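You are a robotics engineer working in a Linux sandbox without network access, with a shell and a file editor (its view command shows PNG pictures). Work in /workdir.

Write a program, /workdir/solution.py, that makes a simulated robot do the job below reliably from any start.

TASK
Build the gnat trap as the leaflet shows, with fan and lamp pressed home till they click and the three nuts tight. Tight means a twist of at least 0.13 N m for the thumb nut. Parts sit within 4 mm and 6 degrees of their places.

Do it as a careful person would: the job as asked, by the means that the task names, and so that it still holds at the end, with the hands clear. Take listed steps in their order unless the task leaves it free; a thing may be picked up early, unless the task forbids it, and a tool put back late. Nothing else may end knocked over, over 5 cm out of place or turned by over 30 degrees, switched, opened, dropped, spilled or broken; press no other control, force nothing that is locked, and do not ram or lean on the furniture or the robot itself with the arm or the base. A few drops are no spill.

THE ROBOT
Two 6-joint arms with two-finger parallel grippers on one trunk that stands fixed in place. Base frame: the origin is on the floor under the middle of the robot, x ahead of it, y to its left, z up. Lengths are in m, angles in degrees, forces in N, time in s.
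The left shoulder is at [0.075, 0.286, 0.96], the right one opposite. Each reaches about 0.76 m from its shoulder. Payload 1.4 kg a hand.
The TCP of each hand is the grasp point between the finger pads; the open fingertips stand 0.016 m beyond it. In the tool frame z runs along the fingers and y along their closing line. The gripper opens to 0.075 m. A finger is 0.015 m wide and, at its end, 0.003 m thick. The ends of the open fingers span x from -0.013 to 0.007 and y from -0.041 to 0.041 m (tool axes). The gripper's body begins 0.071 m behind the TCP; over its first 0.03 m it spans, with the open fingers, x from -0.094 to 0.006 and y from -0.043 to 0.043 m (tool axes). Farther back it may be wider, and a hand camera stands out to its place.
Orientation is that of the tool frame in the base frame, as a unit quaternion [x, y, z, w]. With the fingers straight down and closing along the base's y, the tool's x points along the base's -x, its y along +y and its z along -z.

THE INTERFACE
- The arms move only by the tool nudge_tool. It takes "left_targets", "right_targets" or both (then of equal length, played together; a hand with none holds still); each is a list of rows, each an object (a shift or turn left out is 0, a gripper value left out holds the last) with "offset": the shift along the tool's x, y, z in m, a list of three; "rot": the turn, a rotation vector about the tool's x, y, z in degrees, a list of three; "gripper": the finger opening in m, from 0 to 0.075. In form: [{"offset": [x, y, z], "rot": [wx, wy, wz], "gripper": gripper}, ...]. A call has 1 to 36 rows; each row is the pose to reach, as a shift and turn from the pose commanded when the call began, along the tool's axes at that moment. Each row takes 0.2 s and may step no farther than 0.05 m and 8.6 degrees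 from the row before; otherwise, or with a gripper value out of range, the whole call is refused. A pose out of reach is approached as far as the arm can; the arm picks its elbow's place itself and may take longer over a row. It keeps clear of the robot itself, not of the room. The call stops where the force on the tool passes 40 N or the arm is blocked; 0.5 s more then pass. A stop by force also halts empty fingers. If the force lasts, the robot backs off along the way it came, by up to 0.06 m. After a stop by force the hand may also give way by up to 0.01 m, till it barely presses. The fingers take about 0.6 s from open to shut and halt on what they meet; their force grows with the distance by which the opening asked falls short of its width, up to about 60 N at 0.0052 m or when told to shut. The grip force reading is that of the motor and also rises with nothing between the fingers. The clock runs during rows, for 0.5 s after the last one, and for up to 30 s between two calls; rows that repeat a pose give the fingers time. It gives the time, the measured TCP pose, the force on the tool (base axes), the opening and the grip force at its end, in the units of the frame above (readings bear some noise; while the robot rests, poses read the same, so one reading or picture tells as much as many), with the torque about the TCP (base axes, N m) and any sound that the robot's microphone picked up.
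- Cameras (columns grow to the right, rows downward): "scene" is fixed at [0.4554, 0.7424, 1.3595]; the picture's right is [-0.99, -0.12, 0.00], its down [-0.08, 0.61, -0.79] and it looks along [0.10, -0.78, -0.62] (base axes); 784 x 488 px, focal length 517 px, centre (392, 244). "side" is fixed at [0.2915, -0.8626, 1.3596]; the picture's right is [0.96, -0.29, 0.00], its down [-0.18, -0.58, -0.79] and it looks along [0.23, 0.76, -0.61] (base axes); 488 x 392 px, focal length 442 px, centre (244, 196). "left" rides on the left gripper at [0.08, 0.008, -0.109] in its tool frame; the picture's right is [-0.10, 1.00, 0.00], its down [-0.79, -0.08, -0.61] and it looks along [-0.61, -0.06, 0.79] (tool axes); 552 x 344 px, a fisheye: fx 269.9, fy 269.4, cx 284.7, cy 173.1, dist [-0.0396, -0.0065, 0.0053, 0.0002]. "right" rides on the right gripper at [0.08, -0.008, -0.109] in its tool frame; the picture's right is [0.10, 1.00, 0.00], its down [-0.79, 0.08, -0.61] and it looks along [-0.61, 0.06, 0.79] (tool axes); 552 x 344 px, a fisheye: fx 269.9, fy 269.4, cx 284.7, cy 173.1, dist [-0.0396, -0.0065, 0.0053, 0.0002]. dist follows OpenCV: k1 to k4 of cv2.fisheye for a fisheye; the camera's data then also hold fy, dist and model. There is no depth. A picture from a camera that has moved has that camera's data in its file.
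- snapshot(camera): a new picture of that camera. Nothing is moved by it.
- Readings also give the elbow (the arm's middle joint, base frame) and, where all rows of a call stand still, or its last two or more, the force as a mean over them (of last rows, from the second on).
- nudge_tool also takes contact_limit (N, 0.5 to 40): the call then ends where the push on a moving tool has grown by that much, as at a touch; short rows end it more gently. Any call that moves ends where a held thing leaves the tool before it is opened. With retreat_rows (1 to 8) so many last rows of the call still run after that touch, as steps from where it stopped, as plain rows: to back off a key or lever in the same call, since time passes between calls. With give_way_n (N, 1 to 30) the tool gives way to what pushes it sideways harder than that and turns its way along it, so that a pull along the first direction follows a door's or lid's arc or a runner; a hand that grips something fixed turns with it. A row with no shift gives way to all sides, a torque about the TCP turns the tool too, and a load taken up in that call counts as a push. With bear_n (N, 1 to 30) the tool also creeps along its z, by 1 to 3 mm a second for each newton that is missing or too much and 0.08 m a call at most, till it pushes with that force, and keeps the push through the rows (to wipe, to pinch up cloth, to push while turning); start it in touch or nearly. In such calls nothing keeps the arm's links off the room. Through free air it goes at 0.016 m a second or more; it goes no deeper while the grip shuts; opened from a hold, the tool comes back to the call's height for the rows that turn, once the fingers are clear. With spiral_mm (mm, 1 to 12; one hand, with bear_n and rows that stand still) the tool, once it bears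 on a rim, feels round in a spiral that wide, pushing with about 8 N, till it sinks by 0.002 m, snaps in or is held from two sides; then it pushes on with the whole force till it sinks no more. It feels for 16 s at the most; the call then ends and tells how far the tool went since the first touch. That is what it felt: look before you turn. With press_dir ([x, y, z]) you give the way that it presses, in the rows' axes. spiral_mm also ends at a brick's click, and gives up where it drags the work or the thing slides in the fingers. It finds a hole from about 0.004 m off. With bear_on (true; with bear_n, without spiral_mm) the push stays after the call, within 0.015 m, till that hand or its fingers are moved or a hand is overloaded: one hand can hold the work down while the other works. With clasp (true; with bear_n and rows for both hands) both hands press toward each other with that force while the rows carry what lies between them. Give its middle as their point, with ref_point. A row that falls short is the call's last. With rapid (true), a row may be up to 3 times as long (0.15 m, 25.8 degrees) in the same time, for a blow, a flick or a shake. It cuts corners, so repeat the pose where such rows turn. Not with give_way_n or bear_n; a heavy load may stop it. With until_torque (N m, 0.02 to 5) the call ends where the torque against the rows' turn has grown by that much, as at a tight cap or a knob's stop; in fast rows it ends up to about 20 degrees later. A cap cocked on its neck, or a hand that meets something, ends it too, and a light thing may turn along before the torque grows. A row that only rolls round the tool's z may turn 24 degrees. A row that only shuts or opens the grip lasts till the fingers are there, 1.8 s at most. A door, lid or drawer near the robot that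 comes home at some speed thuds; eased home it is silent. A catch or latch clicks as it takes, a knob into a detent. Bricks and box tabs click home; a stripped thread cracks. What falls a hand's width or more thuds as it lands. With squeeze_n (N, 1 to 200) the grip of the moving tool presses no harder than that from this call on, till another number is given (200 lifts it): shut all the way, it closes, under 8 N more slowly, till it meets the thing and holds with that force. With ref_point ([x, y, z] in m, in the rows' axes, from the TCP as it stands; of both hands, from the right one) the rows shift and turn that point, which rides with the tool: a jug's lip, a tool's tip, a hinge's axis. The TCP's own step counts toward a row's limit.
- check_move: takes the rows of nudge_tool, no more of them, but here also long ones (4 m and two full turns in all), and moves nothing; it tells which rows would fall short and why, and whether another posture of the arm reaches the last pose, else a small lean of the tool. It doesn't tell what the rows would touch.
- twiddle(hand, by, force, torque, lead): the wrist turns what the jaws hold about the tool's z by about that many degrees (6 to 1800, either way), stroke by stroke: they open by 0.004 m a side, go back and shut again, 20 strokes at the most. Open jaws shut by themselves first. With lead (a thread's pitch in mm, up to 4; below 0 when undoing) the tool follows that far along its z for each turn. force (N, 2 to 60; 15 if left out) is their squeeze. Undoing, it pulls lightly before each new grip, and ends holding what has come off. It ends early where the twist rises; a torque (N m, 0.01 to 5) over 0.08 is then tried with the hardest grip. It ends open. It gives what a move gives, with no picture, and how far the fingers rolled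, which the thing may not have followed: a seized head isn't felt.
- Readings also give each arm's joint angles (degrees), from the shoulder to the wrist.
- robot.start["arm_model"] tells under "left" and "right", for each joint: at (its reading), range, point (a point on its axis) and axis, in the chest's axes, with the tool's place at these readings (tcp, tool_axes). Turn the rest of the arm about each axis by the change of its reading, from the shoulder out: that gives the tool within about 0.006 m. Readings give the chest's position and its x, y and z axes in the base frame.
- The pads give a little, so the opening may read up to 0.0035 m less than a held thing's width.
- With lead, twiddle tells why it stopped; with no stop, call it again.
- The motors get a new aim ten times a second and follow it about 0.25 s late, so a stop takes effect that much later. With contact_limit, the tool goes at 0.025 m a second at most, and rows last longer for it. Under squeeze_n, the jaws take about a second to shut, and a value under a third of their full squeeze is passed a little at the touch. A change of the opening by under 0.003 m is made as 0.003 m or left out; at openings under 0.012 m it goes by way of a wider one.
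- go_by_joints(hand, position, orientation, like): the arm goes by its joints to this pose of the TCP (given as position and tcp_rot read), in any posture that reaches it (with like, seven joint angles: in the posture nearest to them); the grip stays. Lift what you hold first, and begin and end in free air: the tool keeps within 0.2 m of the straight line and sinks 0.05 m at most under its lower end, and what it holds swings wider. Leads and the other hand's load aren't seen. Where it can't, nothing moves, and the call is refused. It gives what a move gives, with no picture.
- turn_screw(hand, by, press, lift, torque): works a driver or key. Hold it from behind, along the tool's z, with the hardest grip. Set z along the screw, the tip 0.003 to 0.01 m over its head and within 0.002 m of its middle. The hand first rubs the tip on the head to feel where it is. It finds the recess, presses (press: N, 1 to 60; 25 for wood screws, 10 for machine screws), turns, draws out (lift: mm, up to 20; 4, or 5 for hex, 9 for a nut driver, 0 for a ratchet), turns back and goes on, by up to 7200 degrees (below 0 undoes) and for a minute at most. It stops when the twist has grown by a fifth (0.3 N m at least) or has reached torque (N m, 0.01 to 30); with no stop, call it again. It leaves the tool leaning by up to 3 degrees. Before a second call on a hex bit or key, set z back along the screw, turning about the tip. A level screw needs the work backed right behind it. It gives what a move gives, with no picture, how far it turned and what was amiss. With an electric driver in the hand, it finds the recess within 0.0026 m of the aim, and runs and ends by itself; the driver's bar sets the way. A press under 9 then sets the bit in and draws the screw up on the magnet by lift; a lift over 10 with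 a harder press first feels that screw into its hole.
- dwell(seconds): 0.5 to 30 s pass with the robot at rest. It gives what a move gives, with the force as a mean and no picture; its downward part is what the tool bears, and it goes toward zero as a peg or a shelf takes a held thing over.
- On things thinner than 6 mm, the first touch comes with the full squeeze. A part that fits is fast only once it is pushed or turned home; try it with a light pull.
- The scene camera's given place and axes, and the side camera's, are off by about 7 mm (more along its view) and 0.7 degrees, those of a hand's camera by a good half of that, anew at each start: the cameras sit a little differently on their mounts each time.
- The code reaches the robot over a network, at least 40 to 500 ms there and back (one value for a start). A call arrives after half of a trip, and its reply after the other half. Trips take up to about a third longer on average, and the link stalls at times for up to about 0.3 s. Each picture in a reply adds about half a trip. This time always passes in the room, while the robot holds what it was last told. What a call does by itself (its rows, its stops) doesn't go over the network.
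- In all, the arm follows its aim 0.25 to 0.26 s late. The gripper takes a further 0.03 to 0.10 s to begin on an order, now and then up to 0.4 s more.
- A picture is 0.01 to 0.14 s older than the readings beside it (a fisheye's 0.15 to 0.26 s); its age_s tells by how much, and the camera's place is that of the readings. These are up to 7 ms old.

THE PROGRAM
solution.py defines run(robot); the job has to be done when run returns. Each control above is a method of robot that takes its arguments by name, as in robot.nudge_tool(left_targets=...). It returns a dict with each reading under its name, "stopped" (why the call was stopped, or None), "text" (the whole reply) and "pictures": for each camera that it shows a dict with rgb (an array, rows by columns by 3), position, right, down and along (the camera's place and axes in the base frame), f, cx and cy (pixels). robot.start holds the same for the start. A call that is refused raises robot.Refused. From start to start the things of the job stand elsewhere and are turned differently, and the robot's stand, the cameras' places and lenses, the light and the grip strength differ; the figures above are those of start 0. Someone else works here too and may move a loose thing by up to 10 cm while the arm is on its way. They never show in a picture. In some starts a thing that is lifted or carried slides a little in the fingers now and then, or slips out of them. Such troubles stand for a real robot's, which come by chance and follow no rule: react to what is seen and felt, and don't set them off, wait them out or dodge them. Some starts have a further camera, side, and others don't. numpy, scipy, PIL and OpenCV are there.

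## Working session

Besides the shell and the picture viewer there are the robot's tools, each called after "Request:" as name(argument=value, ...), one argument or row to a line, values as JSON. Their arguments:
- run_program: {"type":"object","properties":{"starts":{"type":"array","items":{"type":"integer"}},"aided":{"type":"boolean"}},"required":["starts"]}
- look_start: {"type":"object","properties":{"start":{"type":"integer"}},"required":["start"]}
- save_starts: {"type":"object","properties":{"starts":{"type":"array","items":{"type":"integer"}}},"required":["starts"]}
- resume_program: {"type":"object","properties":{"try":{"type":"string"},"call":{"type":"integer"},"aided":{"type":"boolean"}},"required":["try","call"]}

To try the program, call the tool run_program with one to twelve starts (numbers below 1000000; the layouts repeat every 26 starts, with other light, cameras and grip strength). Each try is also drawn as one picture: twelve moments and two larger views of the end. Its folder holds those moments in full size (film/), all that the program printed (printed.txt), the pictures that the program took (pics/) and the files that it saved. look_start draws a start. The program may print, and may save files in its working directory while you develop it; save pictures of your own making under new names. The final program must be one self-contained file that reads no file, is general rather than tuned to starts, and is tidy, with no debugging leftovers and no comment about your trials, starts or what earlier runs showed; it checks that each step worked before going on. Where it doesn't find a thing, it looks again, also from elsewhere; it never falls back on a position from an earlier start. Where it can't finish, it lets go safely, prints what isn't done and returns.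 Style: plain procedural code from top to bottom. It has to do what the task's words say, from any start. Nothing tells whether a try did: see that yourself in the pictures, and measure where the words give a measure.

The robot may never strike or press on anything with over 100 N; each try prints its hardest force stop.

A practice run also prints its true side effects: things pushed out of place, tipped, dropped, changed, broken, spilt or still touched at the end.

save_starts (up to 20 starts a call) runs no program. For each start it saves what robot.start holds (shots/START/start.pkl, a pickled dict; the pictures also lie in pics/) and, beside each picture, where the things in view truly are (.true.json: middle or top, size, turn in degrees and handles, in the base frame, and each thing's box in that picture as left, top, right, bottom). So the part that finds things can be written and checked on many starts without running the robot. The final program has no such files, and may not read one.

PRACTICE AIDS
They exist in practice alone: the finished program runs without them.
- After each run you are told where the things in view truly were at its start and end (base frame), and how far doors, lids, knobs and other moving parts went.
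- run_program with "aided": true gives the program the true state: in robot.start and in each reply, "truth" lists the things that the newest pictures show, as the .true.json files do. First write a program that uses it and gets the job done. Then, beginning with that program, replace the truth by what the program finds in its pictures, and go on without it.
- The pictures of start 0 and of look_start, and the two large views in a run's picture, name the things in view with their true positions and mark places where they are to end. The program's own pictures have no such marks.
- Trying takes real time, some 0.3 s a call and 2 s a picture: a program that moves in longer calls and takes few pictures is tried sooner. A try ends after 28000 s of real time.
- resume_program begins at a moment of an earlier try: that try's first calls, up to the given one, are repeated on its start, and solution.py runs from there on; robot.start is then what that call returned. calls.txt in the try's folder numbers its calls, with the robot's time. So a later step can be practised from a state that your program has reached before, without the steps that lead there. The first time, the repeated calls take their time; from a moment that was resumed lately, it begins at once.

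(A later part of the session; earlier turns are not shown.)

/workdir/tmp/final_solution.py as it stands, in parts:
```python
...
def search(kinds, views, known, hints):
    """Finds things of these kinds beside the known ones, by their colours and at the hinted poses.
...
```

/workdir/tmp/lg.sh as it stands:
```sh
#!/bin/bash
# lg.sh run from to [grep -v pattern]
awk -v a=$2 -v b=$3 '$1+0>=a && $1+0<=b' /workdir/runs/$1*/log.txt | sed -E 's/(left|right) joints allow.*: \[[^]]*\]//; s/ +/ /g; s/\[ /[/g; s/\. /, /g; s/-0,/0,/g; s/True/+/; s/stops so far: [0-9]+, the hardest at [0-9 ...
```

```bash
cd /workdir; W=190 tmp/lg.sh 043_start53 690 731 | tail -60
```

```text
 690 l 2 t1494 z284.1 F [-0.6 -1.6 -0.7] T0.01 gap74.8/0 
 691 l 15 t1498 z288.3 F [2.2 -0.1 1.4] T0.02 gap74.8/0 
 692 see l692 base + 0.63 551 [-0.5 -0.1 -0.1 0, 0, 0.1] chi 0
 693 r 2 t1499 z222.0 F [1.3 0.7 0.3] T-0.01 gap20.2/26 
 694 r 2 t1500 z212.6 F [2.9 3.2 0.2] T-0.01 gap20.2/27 
 696 see l695 base + 0.59 538 [-0.1 0.1 0.1 0, 0, 0.1] chi 0
 696 see r696 base + 0.67 250 [1.2 -0.5 0.6 0, -0.1 -0.2] chi 1
 696 held nut12 SLID [0, 0.4 0.4 -0.3 0.5 0.3] 0.78 0.97 | still 0.78 0.93
 696 miss [0.1 2.2 13.7 0.6 0.8 -0.1]
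 697 r 3 t1504 z197.4 F [4.3 4, 0.2] T-0.03 gap20.2/26 
 699 see l698 base + 0.59 512 [0, 0.1 0, 0, 0, 0, ] chi 0
 699 see r699 base + 0.63 262 [0.4 0.7 0.6 0.1 -0.1 0, ] chi 1
 699 held nut12 [-0.2 0, 0, 0, -0.1 0, ] 0.65 0.95 | still 0.65 0.95
 699 miss [-0.7 0, -1.7 0.1 0.3 -0.3]
 700 r 2 t1507 z198.6 F [1.1 1.3 -0.7] T-0.03 gap20.2/27 
 701 r 4 t1509 z193.5 F [1.7 1.2 2.7] T0.00 gap19.6/26 
 701 down 0.0 [0.1 0.7 -0.5] 2.7
 702 r 10 t1511 z193.2 F [-3.6 -2.9 1.7] T0.04 gap19.6/26 
 703 r 4 t1513 z196.4 F [-1.7 -2.5 -6.2] T-0.04 gap19.6/26 
 703 thread 40 below 7.68 pull 6.2
 704 r 3 t1514 z194.1 F [-4.5 -4, 0.7] T-0.02 gap19.6/26 
 705 r 2 t1515 z194.7 F [-1.3 -1, -0.6] T0.01 gap26.6/0 
 706 r 5 t1517 z216.7 F [1.4 0.6 -2.4] T-0.01 gap26.6/0 
 708 see l707 base + 0.50 544 [-1.3 -0.5 0, 0, 0, -0.1] chi 2 0.57 575 [-1.9 -1, 0.1 0, 0, 3.8] chi 1
 708 see r708 base + 0.59 539 [0.2 -2.1 -0.4 -0.3 0, 0.4] chi 4
 708 see l707 nut12 + 0.76 33 [-3.7 -0.5 -0.3 -2.6 -1.9 0, ] chi 9
 708 see r708 nut12 + 0.94 72 [-0.6 3.9 2.3 1, 0.6 0, ] chi 12
 708 seen [+] [-3.9 3.2 1.6 -1.6 -1.2 0, ]
 709 r 2 t1519 z225.4 F [-1.6 -1.4 -1.1] T0.01 gap26.6/0 
 710 r 30 t1526 z277.9 F [0.7 -0.4 1.1] T-0.03 gap26.6/0 
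 711 l 15 t1529 z282.8 F [-0.8 -0.2 -1.2] T-0.02 gap74.8/0 
 711 plan nut 12 left 25 0.4
 712 l 2 t1531 z282.8 F [-0.2 -0.8 -0.1] T-0.05 gap35.8/0 
 713 l 20 t1536 z244.0 F [-1.7 0.9 -0.7] T-0.01 gap35.8/0 
 714 see l714 nut12 + 0.89 62 [-0.3 -1.3 -0.3 0, 0, 0, ] chi 0
 715 l 3 t1537 z236.1 F [-0.3 1.4 -0.4] T0.00 gap35.8/0 
 716 see l716 nut12 + 0.89 70 [0.5 0, -0.5 0, 0.1 0, ] chi 0
 717 l 7 t1539 z195.0 F [2.4 -0.4 0.5] T-0.02 gap35.8/0 
 718 see l718 nut12 + 0.95 77 [0.9 0, -0.6 0, 0, 0, ] chi 1
 719 l 2 t1540 z196.2 F [-2.4 0.8 -0.2] T-0.01 gap35.8/0 
 720 l 2 t1542 z196.3 F [-6.3 3.5 0, ] T-0.06 gap20.9/27 30 
 721 l 3 t1544 z199.0 F [-3, 1, -8.8] T0.03 gap20.9/27 
 721 lag [6.6 -1.1 4.8 0, 1.4 0.1]
 722 held nut12 [1, -0.3 2.4 0.7 -2.2 -0.3] 0.95 | still 0.95
 723 l 4 t1546 z218.8 F [-0.8 -1.8 -10.2] T0.03 gap20.8/27 
 723 lag [6.7 -0.2 1, -0.1 1.3 -0.3]
 724 l 2 t1547 z224.3 F [-7.9 2.1 -13, ] T-0.02 gap20.8/27 
 725 held nut12 [-0.4 0, -0.2 -0.2 0.4 0.1] 0.77 | still 0.77
 725 see l725 base False 0.24 424 [-0.1 -1.4 0.3 -0.1 0, -0.3] chi 1 0.24 422 [0.2 -1.7 -0.6 0, 0.1 -0.7] chi 1
 726 r 2 t1550 z277.7 F [0.9 -0.4 0.1] T0.04 gap75.0/0 
 727 r 22 t1555 z264.4 F [-3.2 -1, -0.1] T-0.04 gap75.0/0 
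 728 see r728 base False 0.27 409 [-1.5 -2.1 -2.1 -0.1 0.2 -0.1] chi 2 0.34 427 [-13.1 3.5 -0.1 0, 0.1 6.4] chi 6
 728 TROUBLE the base is not where it was 1571
 729 l 2 t1556 z224.6 F [-2.1 -0.2 -9.1] T-0.03 gap20.8/26 
 730 l 28 t1560 z268.0 F [1.7 0.3 0.1] T-0.03 gap0.2/0 stopped in row 5 (left hand): the held thing left the tool; the commanded pose is now the measured one
 730 TROUBLE a part slipped out of the fingers 1088
 731 l 2 t1561 z268.1 F [0.2 -0.4 -0.2] T-0.01 gap0.2/0 
```

```bash
cd /workdir; W=190 tmp/lg.sh 043_start54 314 410 'lag' | tail -130
```

```text
 329 l 2 t814 z284.1 F [-0.3 -0.6 0.1] T-0.01 gap74.8/0 
 330 l 27 t821 z148.1 F [0, 0.7 -0.5] T0.01 gap74.8/0 
 331 see l331 base + 0.68 673 [0.2 -0.3 -0.1 0, -0.1 0.1] chi 1
 331 see l331 duct + 0.79 231 [0, -0.1 -0.1 0, 0, 0, ] chi 0
 332 r 3 t824 z233.9 F [-3.1 -2.1 -1.5] T0.05 gap24.2/27 
 333 r 12 t827 z150.4 F [0.7 0.1 0.3] T0.01 gap24.2/26 
 335 see l334 base + 0.68 641 [0.1 0, 0, 0, 0, 0, ] chi 0
 335 see r335 base + 0.75 520 [0, -0.9 0.4 0, -0.1 -0.2] chi 1
 335 see l334 duct + 0.73 231 [0, 0, 0, 0, 0, -0.] chi 0
 335 see r335 duct + 0.68 155 [0, 0, 0.1 0, 0, -0.2] chi 1
 335 held grid [0, 0, -0.2 0.1 -0.2 -0.1] 0.73 0.79 | still 0.73 0.79
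 335 miss [-0.6 -1.2 11.6 0.1 -0.1 0.2]
 336 r 3 t830 z138.7 F [-2.2 -1.6 -0.2] T0.00 gap24.2/26 
 338 see l337 base + 0.68 570 [0.1 0, 0, 0, 0, 0, ] chi 0
 338 see r338 base + 0.74 528 [-0.4 -0.3 -0.1 0, 0, -0.1] chi 1
 338 see l337 duct + 0.76 167 [0, 0, 0, 0, 0, -0.] chi 0
 338 see r338 duct + 0.65 118 [-0.1 0, 0, 0, 0, 0, ] chi 0
 338 held grid [0, 0, 0.1 0.1 0, 0, ] 0.69 0.78 | still 0.69 0.78
 338 miss [-0.3 -0.8 -0.1 -0.1 -0.3 0.1]
 339 r 2 t834 z137.9 F [1.9 0.6 -0.3] T0.02 gap24.2/26 
 340 r 5 t835 z128.9 F [3.7 1.1 3.5] T-0.03 gap24.2/26 
 340 down 0.0 [-0.6 0.9 0.2] 3.5
 341 r 2 t837 z128.1 F [0.5 0.5 0.8] T-0.03 gap31.0/0 
 342 r 5 t838 z166.5 F [-0.8 -0.3 -1.4] T-0.02 gap31.0/0 
 344 see l343 base + 0.63 741 [0.5 -0.4 0, 0, 0, 0.3] chi 1
 344 see r344 base + 0.76 663 [0.1 0.2 0.6 0, -0.1 -0.2] chi 1
 344 see l343 grid + 0.66 198 [0.6 0.9 -0.5 0, 0.6 0, ] chi 1
 344 see r344 grid + 0.82 254 [-0.8 -0.3 0.1 0, -0.2 0, ] chi 3
 344 seen [+] [-0.3 0.7 -0.3 0, 0.5 0, ]
 345 r 2 t840 z175.6 F [-1.8 -1.8 -0.3] T0.03 gap31.0/0 
 346 r 27 t846 z283.5 F [-1.5 0.5 -2, ] T0.06 gap31.0/0 
 347 l 27 t853 z284.6 F [0.5 1.3 0.9] T-0.02 gap74.8/0 
 347 == step 10 the lamp real 1943 cpu 277
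 347 plan lamp left 90 2.1
 348 l 2 t856 z284.6 F [-0.4 -0.3 0, ] T-0.02 gap34.1/0 
 349 l 31 t864 z138.8 F [-3.4 3.1 -0.2] T-0.04 gap34.1/0 
 350 see l350 lamp + 0.73 63 [-0.9 1.2 0.1 -1, -0.9 0, ] chi 1
 351 l 36 t873 z82.0 F [2.5 -3, -0.4] T0.01 gap34.1/0 
 352 l 9 t876 z69.8 F [-0.5 1.7 0.2] T0.00 gap34.1/0 
 353 see l353 lamp + 0.71 105 [-0.3 1, -2.2 -0.1 0, 0, ] chi 2
 354 l 8 t878 z27.0 F [1, -0.1 0, ] T0.02 gap34.1/0 
 355 see l355 lamp + 0.58 130 [0.1 0.8 1, -0.4 0.2 0, ] chi 2
 356 l 2 t879 z26.7 F [0.6 -1.2 0.5] T-0.01 gap34.1/0 
 357 l 2 t881 z26.0 F [0.7 0.5 1, ] T-0.01 gap20.0/27 30 
 358 l 2 t882 z29.3 F [1.2 -0.5 -1.1] T0.04 gap20.0/27 
 359 held lamp [0.3 0.4 0.3 0, 0, -0.4] 0.87 | still 0.87
 360 l 6 t885 z67.9 F [0.1 0.6 -0.4] T0.01 gap20.0/26 
 361 l 36 t893 z215.1 F [-2.5 1.1 0.1] T0.01 gap19.8/26 
 362 held lamp [-0.1 -0.3 0.5 0, -0.3 0.2] 0.86 | still 0.86
 362 see l362 base + 0.56 206 [1.6 0.5 -0.8 0.1 0, 0.2] chi 1
 363 r 2 t896 z283.5 F [0.6 0.3 0.7] T0.01 gap74.8/0 
 364 r 19 t900 z162.8 F [0.8 0.2 0.9] T0.01 gap74.8/0 
 365 see r365 base + 0.75 716 [-0.5 -0.1 0.3 0, 0, -0.1] chi 1
 365 see r365 grid + 0.83 198 [0, 0.6 0.2 0.1 0, 0, ] chi 1
 366 l 2 t902 z209.7 F [-1.9 0.4 0.1] T-0.02 gap19.8/26 
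 367 l 5 t903 z178.0 F [-0.6 0.9 0.6] T0.00 gap19.8/26 
 369 see r368 base + 0.78 704 [-0.1 0, 0.1 0, 0, 0, ] chi 0
 369 see l369 base + 0.64 454 [0.6 0.5 -1.2 0.1 0, 0.1] chi 2
 369 see r368 grid + 0.80 198 [0, 0.4 0, 0, 0, 0, ] chi 1
 369 see l369 grid + 0.71 92 [0, 0.3 -0.2 0, 0, 0, ] chi 1
 369 held lamp [-0.1 0, 0.1 0, -0.1 0.2] 0.79 0.89 | still 0.79 0.89
 369 miss [0.1 -2.2 17.8 0.2 -0.2 0, ]
 370 l 4 t907 z159.8 F [-2.6 0.9 0.9] T0.07 gap19.8/26 
 372 see r371 base + 0.75 689 [-0.1 0, 0.1 0, 0, 0, ] chi 1
 372 see l372 base + 0.63 553 [1, 0.2 -0.3 0, 0, 0.1] chi 2
 372 see r371 grid + 0.79 194 [0.1 0, 0, 0, 0, 0, ] chi 1
 372 see l372 grid + 0.61 107 [0.1 -0.2 0, 0, -0.1 0, ] chi 5
 372 held lamp [0, -0.1 0.1 0, 0, 0.1] 0.74 0.98 | still 0.74 0.98
 372 miss [0.1 0.7 -0.5 0.1 0.1 0.1]
 373 l 2 t910 z159.8 F [-1.2 0.9 0.5] T0.02 gap19.8/27 
 374 l 5 t912 z149.3 F [-1.7 0.3 0.4] T-0.01 gap19.8/26 
 374 down 4 [-0.4 0.3 0.9] 0.4
 375 l 4 t913 z145.4 F [-2.3 2.4 3, ] T0.01 gap19.8/26 
 375 down 0.0 [0, 1.2 1, ] 3.0
 376 l 13 t916 z142.1 F [2, -1.8 6.7] T-0.03 gap19.8/27 
 376 press 8 [2.5 -0.5 -1.3 -0.1 0, 0.2] 7.91
 377 l 11 t919 z138.1 F [-1.1 0.1 13.8] T0.03 gap19.8/26 
 377 press 14 [6.6 -0.8 -1.5 0, 0.6 -0.3] 13.84
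 378 l 11 t922 z134.0 F [1.8 -0.9 16.6] T0.00 gap19.8/26 
 378 press 20 [10.8 -2.3 -3.2 -0.1 1.2 -0.8] 19.78
 379 l 11 t925 z128.4 F [2.5 -1.4 21.4] T0.06 gap19.8/26 
 379 press 26 [16.5 -3.6 -3.5 -0.2 1.8 -1.8] 25.69
 380 l 20 t930 z145.6 F [-2.3 0.8 1.4] T0.01 gap19.8/26 
 381 l 2 t931 z144.1 F [-2.7 0.6 1, ] T-0.03 gap24.9/0 
 382 l 8 t933 z205.6 F [0, -0.6 -2.3] T-0.01 gap24.9/0 
 384 see r383 base + 0.69 740 [0.8 -0.7 0, 0, 0, 0, ] chi 1
 384 see l384 base + 0.55 287 [-1.1 0.5 0.4 0, 0.1 0.1] chi 3
 384 see r383 lamp + 0.75 48 [0.5 0, 1.3 -1.2 -0.6 0, ] chi 1
 384 see l384 lamp + 0.84 57 [0.4 0.9 -0.7 0.9 -1, 0, ] chi 23
 384 seen [+] [0.9 0.9 0.9 -0.4 -1.6 0, ]
 385 l 33 t941 z283.7 F [1.6 0.4 1.1] T0.01 gap24.9/0 
 386 r 19 t946 z282.2 F [-1.1 1.5 -1.3] T-0.01 gap74.8/0 
 386 == step 11 the lamp's click real 2121 cpu 287
 386 plan press lamp right 25
 387 r 2 t951 z282.6 F [-0.1 0.6 -0.2] T-0.01 gap0.0/42 30 
 388 l 2 t952 z284.1 F [-1, 0.4 -0.5] T-0.01 gap75.0/0 
 389 l 26 t958 z192.7 F [2.1 -1.5 0.2] T-0.02 gap75.0/0 
 390 r 23 t964 z202.0 F [-5.3 -2.5 -1, ] T-0.02 gap0.0/41 
 391 r 4 t965 z179.7 F [4.5 1.1 0.4] T-0.01 gap0.0/42 
 393 see l392 base + 0.66 578 [-1.3 0.3 0.3 0, 0, 0.1] chi 1
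 393 see r393 base + 0.73 543 [0, 0.9 0.5 0.1 -0.1 -0.2] chi 1
 393 see l392 lamp + 0.81 48 [0.6 -0.2 1.1 0, 0.1 0, ] chi 5
 393 see r393 lamp + 0.82 60 [-0.7 -0.1 0.2 0.1 0, 0, ] chi 1
 394 r 2 t967 z178.0 F [4.8 1, -0.2] T0.01 gap0.0/41 
 395 r 5 t969 z172.7 F [3.8 0.4 -0.1] T-0.02 gap0.0/41 
 396 r 8 t971 z170.1 F [-1.8 -0.5 5, ] T-0.01 gap0.0/42 
 396 press 8 [4.9 0.3 1.5 0.1 1, 0, ] 3.56
 397 r 7 t973 z168.2 F [-0.3 0.6 12.2] T-0.03 gap0.0/42 
 397 press 14 [7.7 0.2 2.2 0.1 1.5 -0.2] 6.23
 398 r 7 t975 z166.1 F [-2.4 -0.3 15.9] T0.01 gap0.0/42 
 398 press 20 [11.3 0.2 2.8 0, 2.3 -0.2] 8.9
 399 r 7 t977 z163.0 F [-1.7 -0.6 21.6] T0.01 gap0.0/42 
 399 press 26 [14.4 0, 4.7 0, 2.9 -0.2] 11.57
 400 r 7 t979 z159.5 F [-2.1 -0.7 25.1] T0.00 gap0.0/42 
 400 press 32 [16.6 -0.1 7.4 0, 3.6 -0.1] 14.24
 401 r 7 t981 z156.0 F [0.3 -0.4 28.5] T0.03 gap0.0/42 
 401 press 38 [19.3 -0.1 10, 0, 3.7 0, ] 16.91
 402 r 6 t983 z154.7 F [3.3 0.8 34.7] T-0.01 gap0.0/41 
 402 press 44 [20.5 0.1 10.8 -0.1 4.2 -0.1] 19.58
 403 r 6 t985 z153.1 F [-2.8 -1.2 38.6] T0.00 gap0.0/42 
 403 press 50 [21.7 0.3 12, -0.1 4.4 0, ] 22.24
 404 r 18 t986 z163.5 F [-0.5 -1, 3.8] T0.00 gap0.0/0 stopped in row 2 (right hand): the force on the tool passed its limit at 40 N (the readings are from after the stop); the commanded pose
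 405 r 4 t988 z174.8 F [-4.4 -1.4 -1.2] T0.02 gap0.0/0 
 406 see l406 base + 0.52 573 [0.9 -1.1 0.1 0, 0, 0.5] chi 3
 406 see l406 lamp False 0.17 48 [0, 0, 0, 0, 0, 0.] chi 0
 407 r 3 t989 z183.3 F [4.5 2.7 0.5] T0.01 gap0.0/0 
 408 r 22 t994 z281.4 F [0.9 -0.9 1.3] T0.00 gap0.0/0 
 409 l 26 t1000 z284.9 F [1, -0.2 1.2] T0.00 gap75.0/0 
 409 TROUBLE the lamp did not click 1693
 410 r 2 t1002 z281.4 F [-0.1 0.2 -0.4] T0.01 gap9.9/0 
```

```bash
cd /workdir; W=170 tmp/lg.sh 043_start52 1007 1132 'lag|find' | grep -v ' \(l\|r\) 2 t.*200' | tail -120
```

```text
1012 l 5 t2267 z207.7 F [2.3 -3.1 0.5] T0.01 gap30.1/0 
1014 see r1013 base + 0.73 652 [-0.5 0.9 0.8 0.2 -0.1 -0.2] chi 1
1014 see l1014 base + 0.67 624 [1.1 0.3 1, -0.1 0.1 0.1] chi 2
1014 see r1013 nut11 + 0.90 21 [-0.5 0.1 -0.8 -0.3 0, 0, ] chi 3
1014 see l1014 nut11 + 0.77 61 [-0.1 0.1 0.3 0.2 -0.1 0, ] chi 1
1014 nut z 166.66 2200.0 turn 0.05 base [564.3 -54.2] -14.58
1015 l 5 t2270 z193.7 F [0.3 -0.4 0.3] T-0.02 gap30.1/0 
1016 l 7 t2272 z184.9 F [0.1 0.5 17.9] T-0.10 gap20.0/60 + 200 
1018 idle -0.14 [0.3, -0.7, 17.2]
1019 l 7 t2276 z185.4 F [-1.1 -0.9 17.9] T0.23 gap19.4/60 + 200 
1021 twist 2225.0 0.41 0.24 [-1.2, -1.3, 17.3]
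1022 l 11 t2282 z194.3 F [-1.8 3.5 -1.7] T0.01 gap30.4/0 + 
1024 see r1023 base None 0.37 645 [-1.5 -1.7 0.1 0, 0, -0.4] chi 3 0.56 670 [-16.5 -1.2 0, 0, 0, -8.2] chi 9
1024 see l1024 base + 0.46 708 [-4.9 -0.8 -1.5 0.2 0.3 -0.5] chi 6 0.49 710 [-5.7 -2, -0.1 -0.1 0, -2.5] chi 1
1024 see r1023 nut11 None 0.40 10 [0.2 0, 0, 0, 0, 0, ] chi 0
1024 see l1024 nut11 + 0.83 52 [0, 0.1 0, 0.1 0.2 0, ] chi 1
1024 nut z 166.99 2225.0 turn 0.31 base [561.5 -53.8] -14.89
1025 l 3 t2285 z191.4 F [-3.4 5.1 -0.8] T-0.05 gap30.4/0 
1026 l 7 t2287 z184.0 F [1.5 0.6 17.1] T-0.06 gap20.6/59 + 200 
1028 idle -0.03 [1.8, -0.7, 16.9]
1029 l 6 t2291 z184.3 F [2.2 -3.8 15.1] T0.10 gap20.6/60 + 200 
1029 twist 2240.0 0.13 0.2 [2.2, -3.8, 15.1]
1030 l 6 t2293 z185.3 F [2.3 -4.7 17.8] T0.23 gap20.6/60 + 200 
1032 twist 2255.0 0.2 0.24 [2.0, -4.1, 17.2]
1033 l 6 t2297 z186.2 F [-0.4 -2.4 18.6] T0.17 gap20.6/60 + 200 
1035 twist 2270.0 0.19 0.25 [0.5, -2.6, 17.9]
1036 l 6 t2301 z186.5 F [-2.1 -0.8 18.2] T0.22 gap20.6/60 + 200 
1038 twist 2285.0 0.24 0.32 [-0.8, -1.6, 18.7]
1039 l 6 t2306 z186.2 F [-1.9 0, 18.9] T0.13 gap20.5/60 + 200 
1041 twist 2300.0 0.15 0.3 [-2.1, 0.0, 18.7]
1042 l 6 t2310 z185.3 F [-2.5 1.6 19.9] T0.18 gap19.2/60 + 200 
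1044 twist 2315.0 0.21 0.34 [-3.2, 1.0, 19.9]
1045 l 6 t2314 z185.2 F [-1.6 0.6 19.8] T0.18 gap19.2/60 + 200 
1047 twist 2325.0 0.22 0.39 [-2.0, 0.9, 19.3]
1048 l 16 t2320 z192.8 F [-2.4 2.2 0.1] T-0.02 gap30.2/0 + 
1050 see r1049 base None 0.30 646 [0.9 1.4 0, 0, 0, 0.5] chi 1 0.35 665 [-7.3 -0.6 0, 0, 0, -3.1] chi 2
1050 see l1050 base None 0.36 755 [0.4 1.2 -0.4 0, 0, -0.1] chi 1 0.39 737 [-5.6 -2.1 -0.5 0, 0.1 -4.2] chi 1
1050 see r1049 nut11 None 0.00 0 [0, 0, 0, 0, 0, 0.] chi 0
1050 see l1050 nut11 + 0.77 56 [-1.7 0.8 -0.9 0.1 0.1 0, ] chi 1
1050 nut z 167.0 2325.0 turn 360 base [560.7 -53.4] -14.24
1051 l 5 t2323 z230.3 F [1, -0.1 -1.3] T0.02 gap30.2/0 
1053 see r1052 base None 0.34 665 [2.6 0.4 0, 0, 0, -2.2] chi 3 0.34 678 [-9.7 3.3 -0.1 0, 0, -9.1] chi 4
1053 see l1053 base None 0.36 328 [-0.6 -0.6 0, 0, 0, -2.9] chi 2 0.42 312 [-3, -2, 0.3 0, 0, -4.5] chi 1
1053 see r1052 nut11 + 0.80 15 [4.6 -0.3 -0.1 -0.1 0, 0, ] chi 3
1053 see l1053 nut11 + 0.89 57 [-0.8 0.1 -0.6 0.1 -0.1 0, ] chi 1
1053 tight + 166.99 2325.0 base [562.8 -53, ] -16.26
1054 l 28 t2331 z280.7 F [-0.1 -0.7 0.2] T-0.02 gap30.2/0 
1055 r 27 t2337 z280.4 F [1.7 -0.5 0.3] T0.00 gap75.0/0 
1056 l 4 t2339 z279.5 F [1.2 0.7 0.7] T0.02 gap75.0/0 
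1057 r 4 t2341 z278.7 F [0.5 -0.7 1, ] T0.00 gap75.0/0 
1058 l 8 t2343 z259.0 F [-1.8 -0.2 -0.2] T0.00 gap75.0/0 
1060 l 12 t2346 z254.3 F [-0.5 -0.4 0.4] T0.03 gap75.0/0 
1062 l 16 t2351 z256.1 F [-3.1 -0.7 -1.1] T-0.02 gap75.0/0 
1064 l 13 t2354 z248.2 F [2.1 0.2 0.2] T0.02 gap75.0/0 
1066 l 19 t2359 z256.4 F [-1.2 0, 0.3] T-0.02 gap75.0/0 
1068 l 18 t2364 z268.2 F [-1.6 0.3 -0.7] T0.03 gap75.0/0 
1070 l 13 t2368 z259.5 F [-1.2 2.4 -1.2] T0.02 gap75.0/0 
1072 l 15 t2372 z312.8 F [1, -0.5 1, ] T0.02 gap75.0/0 
1074 l 15 t2376 z274.2 F [-1.4 -0.3 -1.3] T0.02 gap75.0/0 
1076 l 20 t2381 z279.9 F [-0.9 -0.6 -1.4] T-0.01 gap75.0/0 
1077 r 7 t2383 z250.5 F [-1.3 0.7 -1, ] T-0.01 gap75.0/0 
1079 r 16 t2387 z260.5 F [-2.6 2.2 -0.6] T0.02 gap75.0/0 
1081 r 15 t2391 z256.4 F [-3.1 0, 0.3] T0.00 gap75.0/0 
1083 r 13 t2395 z242.9 F [1, 0.7 0.9] T-0.04 gap75.0/0 
1085 r 19 t2400 z258.0 F [2.2 0.7 0.5] T0.01 gap75.0/0 
1087 r 19 t2404 z262.4 F [-2.9 -0.8 -1.4] T-0.05 gap75.0/0 
1089 r 14 t2408 z251.7 F [1.8 1.4 0.1] T-0.03 gap75.0/0 
1091 r 18 t2413 z309.3 F [0.1 -1.1 -0.6] T0.04 gap75.0/0 
1093 r 17 t2417 z271.9 F [0.5 0.7 0.2] T-0.02 gap75.0/0 
1095 r 21 t2423 z279.7 F [0.5 -1.4 0.8] T0.03 gap75.0/0 
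1095 survey missing []
1095 == step 18 a nut real 5856 cpu 617
1095 plan nut 4 left 30 0.7
1096 l 2 t2454 z279.2 F [0.5 0.6 0.9] T0.00 gap36.0/0 
1097 l 26 t2460 z165.9 F [-1.3 0.9 -0.8] T0.03 gap36.0/0 
1098 see l1098 nut4 + 0.95 41 [-0.2 0.2 0, 0, 0, 0, ] chi 0
1099 l 15 t2465 z48.9 F [-1.5 1.1 1.1] T-0.01 gap36.0/0 
1100 see l1100 nut4 + 0.92 52 [-0.2 2.6 1.3 0, -0.2 0, ] chi 2
1101 l 14 t2469 z31.6 F [-1.8 2, 1.1] T-0.04 gap36.0/0 
1102 see l1102 nut4 + 0.88 77 [-0.5 0.1 0.3 0, 0, 0, ] chi 0
1103 l 2 t2470 z30.2 F [0.7 -1, 0.2] T-0.01 gap36.0/0 
1104 l 2 t2472 z29.9 F [0.7 0.9 -0.1] T0.00 gap19.5/29 30 
1105 l 3 t2473 z37.4 F [2, -1.3 -0.7] T0.01 gap19.5/29 
1106 held nut4 [-0.4 1.1 -1.1 0.4 0, -0.2] 0.99 | still 0.99
1107 l 9 t2477 z49.4 F [1.2 -1.4 -1.3] T0.01 gap19.5/30 
1108 l 23 t2483 z236.8 F [-0.6 0.3 -0.4] T-0.02 gap19.5/29 
1109 held nut4 [-0.3 0.1 0.3 -0.1 0, 0.1] 1.0 | still 1.0
1109 see l1109 base + 0.67 458 [2.8 1.1 -0.4 0.2 0.1 -0.4] chi 2
1110 r 2 t2486 z279.6 F [-0.1 0.5 0, ] T0.01 gap75.0/0 
1111 r 18 t2490 z214.6 F [0.5 0.2 0.5] T0.01 gap75.0/0 
1112 see r1112 base + 0.72 672 [-2.5 -0.1 0.8 0, 0.1 0.1] chi 2
1113 l 2 t2492 z231.2 F [4.3 -4.3 0.3] T0.07 gap19.5/30 
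1114 l 2 t2493 z220.0 F [3.1 -4.1 0.8] T0.00 gap19.5/29 
1116 see r1115 base + 0.73 672 [0, -0.1 0, 0, 0, 0, ] chi 0
1116 see l1116 base + 0.65 548 [0, 0.5 0.4 0, 0, 0, ] chi 0
1116 held nut4 SLID [0.4 0, -0.6 -0.2 0.4 0.1] 0.77 0.99 | still 0.72 0.99
1116 miss [-2.2 0.1 13.1 0.3 0.8 0.1]
1117 l 3 t2496 z205.6 F [5.1 -5.7 0, ] T0.00 gap19.5/29 
1119 see r1118 base + 0.75 634 [0, -0.1 0, 0, 0, 0, ] chi 0
1119 see l1119 base + 0.63 588 [-0.1 -0.4 0.2 0, 0, -0.1] chi 1
1119 held nut4 [-0.4 0, 0.5 0, -0.3 0, ] 0.91 0.97 | still 0.91 0.97
1119 miss [0, 0, -2, 0.1 0.3 0, ]
1120 l 2 t2500 z206.4 F [1.2 -3, 0, ] T0.01 gap19.5/29 
1121 l 4 t2501 z202.1 F [2.1 -1.9 5.6] T-0.01 gap19.5/29 
1121 down 0.0 [-0.3 0, -0.5] 5.6
1122 l 12 t2505 z200.8 F [-4.8 3.5 -0.4] T0.06 gap19.5/29 
1123 l 4 t2506 z224.5 F [-1.8 2.2 6.7] T-0.01 gap19.5/29 
1123 thread 50 below -12.75 pull -6.7
1124 l 32 t2514 z222.0 F [-2.5 -2.4 4.8] T-0.08 gap19.5/29 
1124 TROUBLE the hand met something 1131
1125 l 2 t2515 z221.9 F [-1.9 -3, 4.9] T-0.09 gap19.5/29 
1126 l 2 t2517 z222.4 F [-4.5 0, 0.6] T-0.06 gap19.7/29 
1127 l 31 t2525 z60.1 F [-1.6 0.8 0.5] T0.00 gap19.5/30 
1127 TROUBLE the hand met something on its way 1161
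1128 l 2 t2526 z60.2 F [-2.9 0.8 -0.1] T-0.01 gap19.5/29 
1129 l 24 t2533 z168.0 F [0.4 -1, 1, ] T-0.02 gap19.5/29 
1130 l 14 t2536 z110.6 F [-0.5 0.2 0.5] T-0.04 gap19.5/29 left hand out of reach, approached as far as the arm can: row 8 (row 8: the arm would meet the other arm; short 
1130 TROUBLE the hand met something 1131
1131 l 2 t2537 z110.6 F [-0.8 0.8 -0.6] T-0.02 gap19.5/29 
1132 l 9 t2540 z170.5 F [1, -2.2 -0.1] T0.00 gap19.5/29 
```

```bash
cd /workdir; cat tmp/ov.py | head -30; python3 tmp/ov.py 043_start54 372 371 384 383 393 392 406; grep -c "plan press lamp" runs/0[34]*/log.txt | grep -v ":0"
```

```text
# ov.py run call[:zoom] ... : pictures with the fitted outlines, cropped round the last thing measured
exec(open('/workdir/tmp/dev.py').read())
run=glob.glob('/workdir/runs/'+sys.argv[1]+'*')[0];O,PICS=pickle.load(open(run+'/over.pkl','rb'));ims=[]
for a in sys.argv[2:]:
    n,z=(list(map(float,a.split(':')))+[1])[:2];n=int(n)
    o=[e for e in O if e[0]==n];im=cv2.imdecode(PICS[n],1)
    c=o[-1][3].mean(0) if z>1 and o and len(o[-1][3]) else np.array([275.5,171.5])
    A=np.array([[z,0,275.5-z*c[0]],[0,z,171.5-z*c[1]]]);im=cv2.warpAffine(im,A,(552,344),flags=cv2.INTER_CUBIC)
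    for e,col in zip(o[::-1],((0,0,255),(0,255,255),(255,255,0),(255,0,255))*3):
        for p in e[3]@A[:,:2].T+A[:,2]: cv2.circle(im,tuple(np.int32(p*16)),10,col,-1,cv2.LINE_AA,4)
    cv2.putText(im,a,(5,20),0,.6,(255,255,255),2);ims.append(im)
mont(ims,min(len(ims),2),'/workdir/tmp/a.png')
runs/030_start18/log.txt:4
runs/032_start43/log.txt:1
runs/032_start48/log.txt:1
runs/043_start54/log.txt:6
runs/043_start56/log.txt:1
```

View /workdir/tmp/a.png

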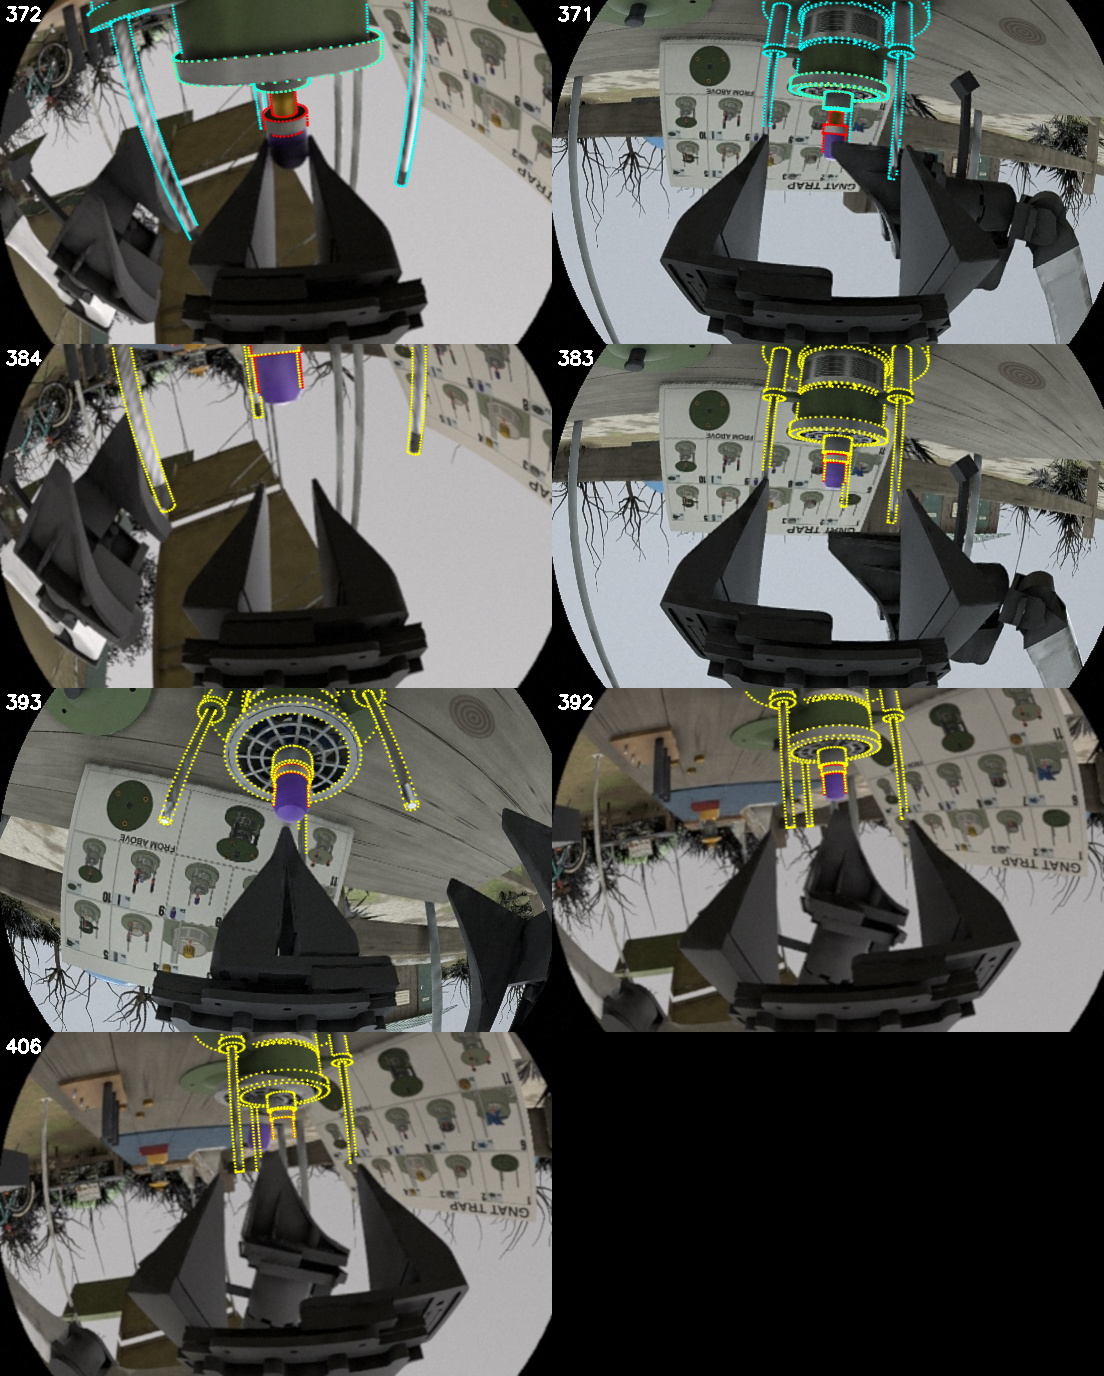

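```bash
cd /workdir; cat > tmp/lp.py <<'E'
import glob,re,sys
for f in sorted(glob.glob('/workdir/runs/032*/log.txt')+glob.glob('/workdir/runs/04[3-9]*/log.txt')):
    L=open(f).read().split('\n');on=False;out=[];lastF=None
    for l in L:
        if '== step' in l: on=any(f'== step {k} ' in l for k in map(int,sys.argv[1:]))
        if not on: continue
        if ' plan ' in l[:11]: out.append('\n    '+' '.join(l.split()[2:]).replace('left','L').replace('right','R'))
        m=re.search(r'F \[(.*?)\]',l)
        if m: lastF=[float(x) for x in m.group(1).split()];heard='heard' in l
        if m and heard: out.append('*'+l[l.index('heard')+6:][:12].strip()+'*')
        if ' press ' in l[:12]: out.append('%s:%.0f(%.0f,%.0f)'%(l.split()[2],lastF[2],lastF[0],lastF[1]))
    print(f.split('/')[3],*out)
E
python3 tmp/lp.py 10 11
```

```text
032_start43 
    lamp R 70 1.9 8:8(0,0) 14:13(0,-0) 20:16(1,1) 
    press lamp R 30 8:7(-2,-2) 14:15(1,0) 20:19(-0,-0) *snap* 26:22(2,1)
032_start45 
    lamp R 70 1.4 8:5(3,2) 14:11(1,-0) *snap* 20:18(-4,-1)
032_start46 
    relay lamp R [444.6 1.3 11. ] 3 
    lamp L 100 3.4 8:7(2,-1) 14:14(-1,1) *snap* 20:18(0,-1)
032_start47 
    lamp L 70 2.5 8:8(-2,1) *snap* 14:13(-4,0)
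032_start48 
    lamp L 90 2.3 8:8(-0,0) 14:14(-1,0) 20:18(1,-1) 
    press lamp R 15 8:9(2,1) 14:14(-3,-1) *snap* 20:18(-0,-1)
032_start57 
    lamp L 70 1.4 8:7(1,-1) 14:12(2,-0) *snap* 20:17(1,-1)
032_start58 
    lamp L 60 1.1 8:9(0,0) 14:14(0,-0) 20:18(-0,1) *snap* 26:22(0,-1)
032_start59 
    lamp L 60 6.6 8:8(0,-0) 14:14(1,-0) *snap* 20:18(2,-1)
032_start60 
    lamp L 70 1.4 8:8(0,-1) 14:12(-0,0) 20:19(-1,2) *snap* 26:23(-1,1)
032_start62 
    relay lamp L [356.1 91.1 11. ] 3 
    lamp L 50 1.8 8:6(2,-1) 14:13(1,1) *snap* 20:18(2,-0)
032_start63 
    lamp L 100 2.0 8:6(2,-4) 14:13(1,-2) *snap* 20:18(-1,1)
032_start66 
    lamp R 90 1.9 8:8(1,0) *snap* 14:13(-1,-1)
043_start49 
    lamp L 60 1.7 8:6(-1,1) 14:14(0,0) *snap* 20:18(-0,1)
043_start50 
    lamp L 90 1.8 8:8(-2,1) *snap* 14:10(-1,-1)
043_start51 
    lamp L 70 1.6 8:7(-0,0) *snap* 14:13(-1,1)
043_start52 
    lamp L 90 1.6 8:8(-0,-1) 14:12(0,0) *snap* 20:18(4,-3)
043_start53 
    lamp R 60 1.6 8:7(-0,0) 14:11(3,2) *snap* 20:17(4,2)
043_start54 
    lamp L 90 2.1 8:7(2,-2) 14:14(-1,0) 20:17(2,-1) 26:21(2,-1) 
    press lamp R 25 8:5(-2,-0) 14:12(-0,1) 20:16(-2,-0) 26:22(-2,-1) 32:25(-2,-1) 38:28(0,-0) 44:35(3,1) 50:39(-3,-1) 
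    press lamp R 25 8:-1(-4,-1) 14:-1(-1,-1) 20:0(1,1) 26:-1(-3,-1) 32:1(-0,0) 38:-0(-0,1) 44:0(2,0) 50:-0(-2,0) 56:0(3,1) 
    press lamp R 25 8:0(-3,-1) 14:-1(-2,-1) 20:-0(-3,-2) 26:1(4,2) 32:-1(-4,-1) 38:0(3,1) 44:0(-3,-1) 50:-0(-3,-1) 56:-1(3,2) 
    press lamp R 25 8:0(-0,-0) 14:0(3,1) 20:-1(-1,-1) 26:0(2,0) 32:1(3,2) 38:0(2,0) 44:2(0,0) 50:0(-3,-1) 56:0(-2,-0) 
    press lamp R 25 8:0(3,1) 14:0(-2,-1) 20:0(-0,0) 26:-0(1,0) 32:-0(-2,-1) 38:1(2,0) 44:1(2,1) 50:-0(-3,-1) 56:-0(-6,-3) 
    press lamp R 25 8:-0(-2,-0) 14:-1(-2,-2) 20:1(3,1) 26:-1(-4,-1) 32:0(-1,-0) 38:0(-2,-1) 44:-0(-2,-1) 50:-0(-1,-0) 56:0(-2,-2)
043_start55 
    lamp L 80 1.5 8:8(-3,2) *snap* 14:14(-3,2)
043_start56 
    lamp R 60 1.3 8:7(1,2) 14:12(-0,0) 20:17(1,3) 26:20(4,2) 
    press lamp R 30 8:8(4,2) 14:13(2,1) 20:19(-1,-0) 26:22(1,1) *snap* 32:25(3,2)
043_start61 
    lamp R 50 1.9 8:9(4,0) 14:13(-1,0) 20:19(2,1) 26:22(0,1) *snap* 32:29(-1,2)
043_start64 
    lamp R 40 1.2 8:8(2,-0) *snap* 14:10(-3,-1)
043_start65 
    lamp R 80 1.8 
    relay lamp R [ 367.2 -197.9 11. ] 3 
    lamp L 50 1.9 8:8(2,-2) 14:12(-0,-1) 20:18(2,0) *snap* 26:22(1,0)
043_start67 
    lamp L 50 2.6 
    lamp R 40 1.3 *snap* 8:7(-1,-0)
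```

```bash
cd /workdir; python3 tmp/lp.py 7 8; for r in 032_start43 032_start48 043_start56; do n=$(grep "plan press lamp" runs/$r/log.txt | awk '{print $1}'); echo $r; W=150 tmp/lg.sh $r $((n+7)) $((n+18)) 'see|lag' | head -24; done
```

```text
032_start43 
    rotor L 25 0.8 8:7(-0,0) 14:14(1,-1) *snap* 20:16(-1,1)
032_start45 
    rotor L 25 0.9 8:10(2,-1) 14:14(-2,3) *snap* 20:20(0,-0)
032_start46 
    rotor R 35 1.2 8:8(-0,0) 14:12(1,0) 20:18(0,1) 
    press rotor R 15 8:6(-3,-1) 14:13(2,0) 20:18(3,1) *snap* 26:21(-1,0)
032_start47 
    rotor L 25 1.2 
    rotor R 25 0.9 8:10(1,0) *snap* 14:13(1,-0)
032_start48 
    rotor L 40 1.3 
    press rotor R 10 8:7(-1,-1) 14:12(-3,-2) 20:19(3,1) *snap* 26:24(-0,-0)
032_start57 
    rotor L 25 1.0 8:7(-1,0) 14:14(1,0) 20:18(1,-0) *snap* 26:22(2,-1)
032_start58 
    rotor R 25 1.0 8:10(2,0) 14:13(-1,0) *snap* 20:20(-0,0)
032_start59 
    rotor L 25 0.8 8:8(-3,2) 14:14(-2,2) *snap* 20:20(-0,0)
032_start60 
    rotor R 35 1.1 
    press rotor R 5 8:5(-1,-1) 14:12(3,0) 20:19(2,2) *snap* 26:22(0,0)
032_start62 
    rotor R 40 1.2 8:6(3,1) 14:13(2,0) 20:17(0,1) *snap* 26:23(2,2)
032_start63 
    rotor L 54 1.8 8:7(-2,2) *snap* 14:12(2,-2)
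032_start66 
    rotor L 50 1.5 8:10(3,-0) 14:13(-4,1) 20:18(3,-1) 26:22(-0,0) 
    press rotor L 50 8:8(-2,1) 14:14(-2,0) *snap* 20:20(2,-1)
043_start49 
    rotor R 40 1.3 8:10(2,0) 14:13(-2,-1) *snap* 20:18(1,1)
043_start50 
    rotor L 30 1.2 8:8(-4,3) 14:14(1,-1) 20:20(0,1) 26:25(0,-1) 32:24(-2,0) *snap* 38:31(3,-4)
043_start51 
    rotor L 35 1.2 8:7(-3,1) 14:14(2,-0) *snap* 20:19(-2,0)
043_start52 
    rotor L 45 1.5 8:9(-3,2) 14:13(3,-2) 20:18(1,-1) 26:23(3,-2) *snap* 32:22(4,-4)
043_start53 
    rotor L 25 0.9 8:7(-2,1) 14:14(1,-2) *snap* 20:20(0,-0)
043_start54 
    rotor R 56 2.4 8:6(0,0) 14:13(0,0) *snap* 20:15(1,1)
043_start55 
    rotor R 45 1.4 8:8(1,0) 14:13(-0,-0) 20:17(1,-1) 26:22(3,-0) 32:23(4,0) 
    press rotor R 20 8:7(4,0) 14:10(-2,-0) 20:18(1,0) 26:21(4,1) *snap* 32:25(3,-0)
043_start56 
    rotor L 30 1.2 *thud stoppe* 
    rotor R 25 0.9 8:8(-2,-1) 14:15(1,0) *snap* 20:20(-0,-2)
043_start61 
    rotor L 40 1.5 8:9(1,-1) 14:13(-0,-1) *snap* 20:18(-2,2)
043_start64 
    rotor L 25 0.9 8:8(-4,4) 14:16(0,0) 20:20(-0,1) 26:24(-1,1) 32:25(0,0) *snap* 38:30(4,-4)
043_start65 
    rotor L 40 1.5 8:9(-1,-2) 14:15(0,-1) *snap* 20:19(-1,0)
043_start67 
    rotor L 40 1.6 8:8(-1,2) 14:15(0,-0) 20:20(-2,1) *snap* 26:24(0,-0)
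032_start43
 384 r 2 t914 z179.7 F [-2.9 -1.7 -0.1] T0.02 gap0.0/37 
 385 r 6 t916 z174.1 F [3.1 1.9 3.3] T0.00 gap0.0/37 
 386 r 9 t918 z171.7 F [-1.5 -1.9 6.6] T0.01 gap0.0/37 
 386 press 8 [1.3 -0.3 0.9 -0.1 0.4 0, ] 4.44
 387 r 8 t921 z169.6 F [1.4 0.5 14.7] T0.01 gap0.0/36 
 387 press 14 [3.4 -0.1 2, -0.1 0.7 0, ] 7.77
 388 r 8 t923 z166.8 F [-0.2 -0.3 18.9] T0.00 gap0.0/37 
 388 press 20 [8.2 0, 2.3 -0.1 1.6 0.1] 11.1
 389 r 8 t925 z163.5 F [2.5 0.6 22.2] T0.01 gap0.0/37 heard: snap
 389 press 26 [10.3 1.1 4.8 -0.1 1.7 -0.1] 14.43
 390 r 13 t929 z174.0 F [-2.4 -1.5 -0.8] T0.02 gap0.0/36 
 391 r 3 t930 z182.8 F [-0.4 -1.2 -0.3] T-0.03 gap0.0/37 
 393 r 4 t932 z207.3 F [-3.6 -2.5 -1.5] T0.03 gap0.0/36 
 394 r 27 t938 z281.5 F [2.4 -0.3 0.6] T-0.02 gap0.0/37 
032_start48
 462 r 2 t1119 z178.0 F [0.6 1, 0.6] T-0.04 gap0.0/23 
 463 r 6 t1121 z170.9 F [-3.4 -1.9 2.1] T0.00 gap0.0/23 
 464 r 5 t1122 z169.6 F [1.5 1, 9, ] T0.01 gap0.0/22 
 464 press 8 [0.7 -0.4 1.6 -0.1 0.7 0.1] 1.91
 465 r 5 t1124 z168.1 F [-2.9 -0.9 13.7] T-0.01 gap0.0/23 
 465 press 14 [2.3 0, 2.7 -0.1 0.9 0.1] 3.34
 466 r 5 t1126 z166.4 F [-0.2 -0.7 17.9] T-0.01 gap0.0/23 heard: snap
 466 press 20 [3.6 0.1 4.1 -0.1 0.7 0, ] 4.78
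 467 r 6 t1128 z170.6 F [1.8 -0.1 0.1] T-0.02 gap0.0/23 
 468 r 3 t1129 z178.5 F [-0.8 0.2 -0.5] T-0.02 gap0.0/22 
 470 r 3 t1130 z193.4 F [-3.3 -0.9 -1.2] T-0.02 gap0.0/23 
 471 r 22 t1135 z283.0 F [1.3 -1.1 1, ] T-0.03 gap0.0/22 
 472 l 25 t1141 z281.0 F [0.7 -0.7 -0.3] T-0.01 gap74.7/0 
 472 == step 12 a long spacer real 3977 cpu 452
 472 plan long 12 right 35 0.6
043_start56
 550 r 2 t1426 z181.9 F [3.4 0.9 0.3] T-0.01 gap0.0/40 
 551 r 5 t1428 z177.0 F [4.7 3, 2.5] T-0.04 gap0.0/40 
 552 r 9 t1431 z174.4 F [3.9 2.5 8.5] T0.00 gap0.0/40 
 552 press 8 [2.6 1, 1.4 0, 0.3 0, ] 4.55
 553 r 8 t1433 z172.0 F [1.6 1.2 13.3] T0.02 gap0.0/40 
 553 press 14 [5.5 1.2 2.4 -0.1 0.8 0, ] 7.97
 554 r 8 t1436 z168.6 F [-0.7 -0.2 19.1] T0.03 gap0.0/40 
 554 press 20 [10.5 1.5 3.2 -0.2 1.7 0.2] 11.38
 555 r 8 t1438 z165.8 F [1.3 0.8 22, ] T0.01 gap0.0/40 
 555 press 26 [13.6 1.5 4.5 -0.2 2.4 0.1] 14.8
 556 r 8 t1441 z160.7 F [2.7 2.2 25.4] T-0.01 gap0.0/40 heard: snap
 556 press 32 [15.8 1.3 9, -0.2 2.8 0.2] 18.21
 557 r 16 t1445 z177.6 F [-3.6 -1.5 -0.6] T-0.01 gap0.0/40 
 558 r 3 t1446 z188.0 F [-3, -1.6 -0.3] T-0.02 gap0.0/40 
 560 r 4 t1448 z212.8 F [-2.3 -1.1 -0.9] T0.00 gap0.0/39 
```

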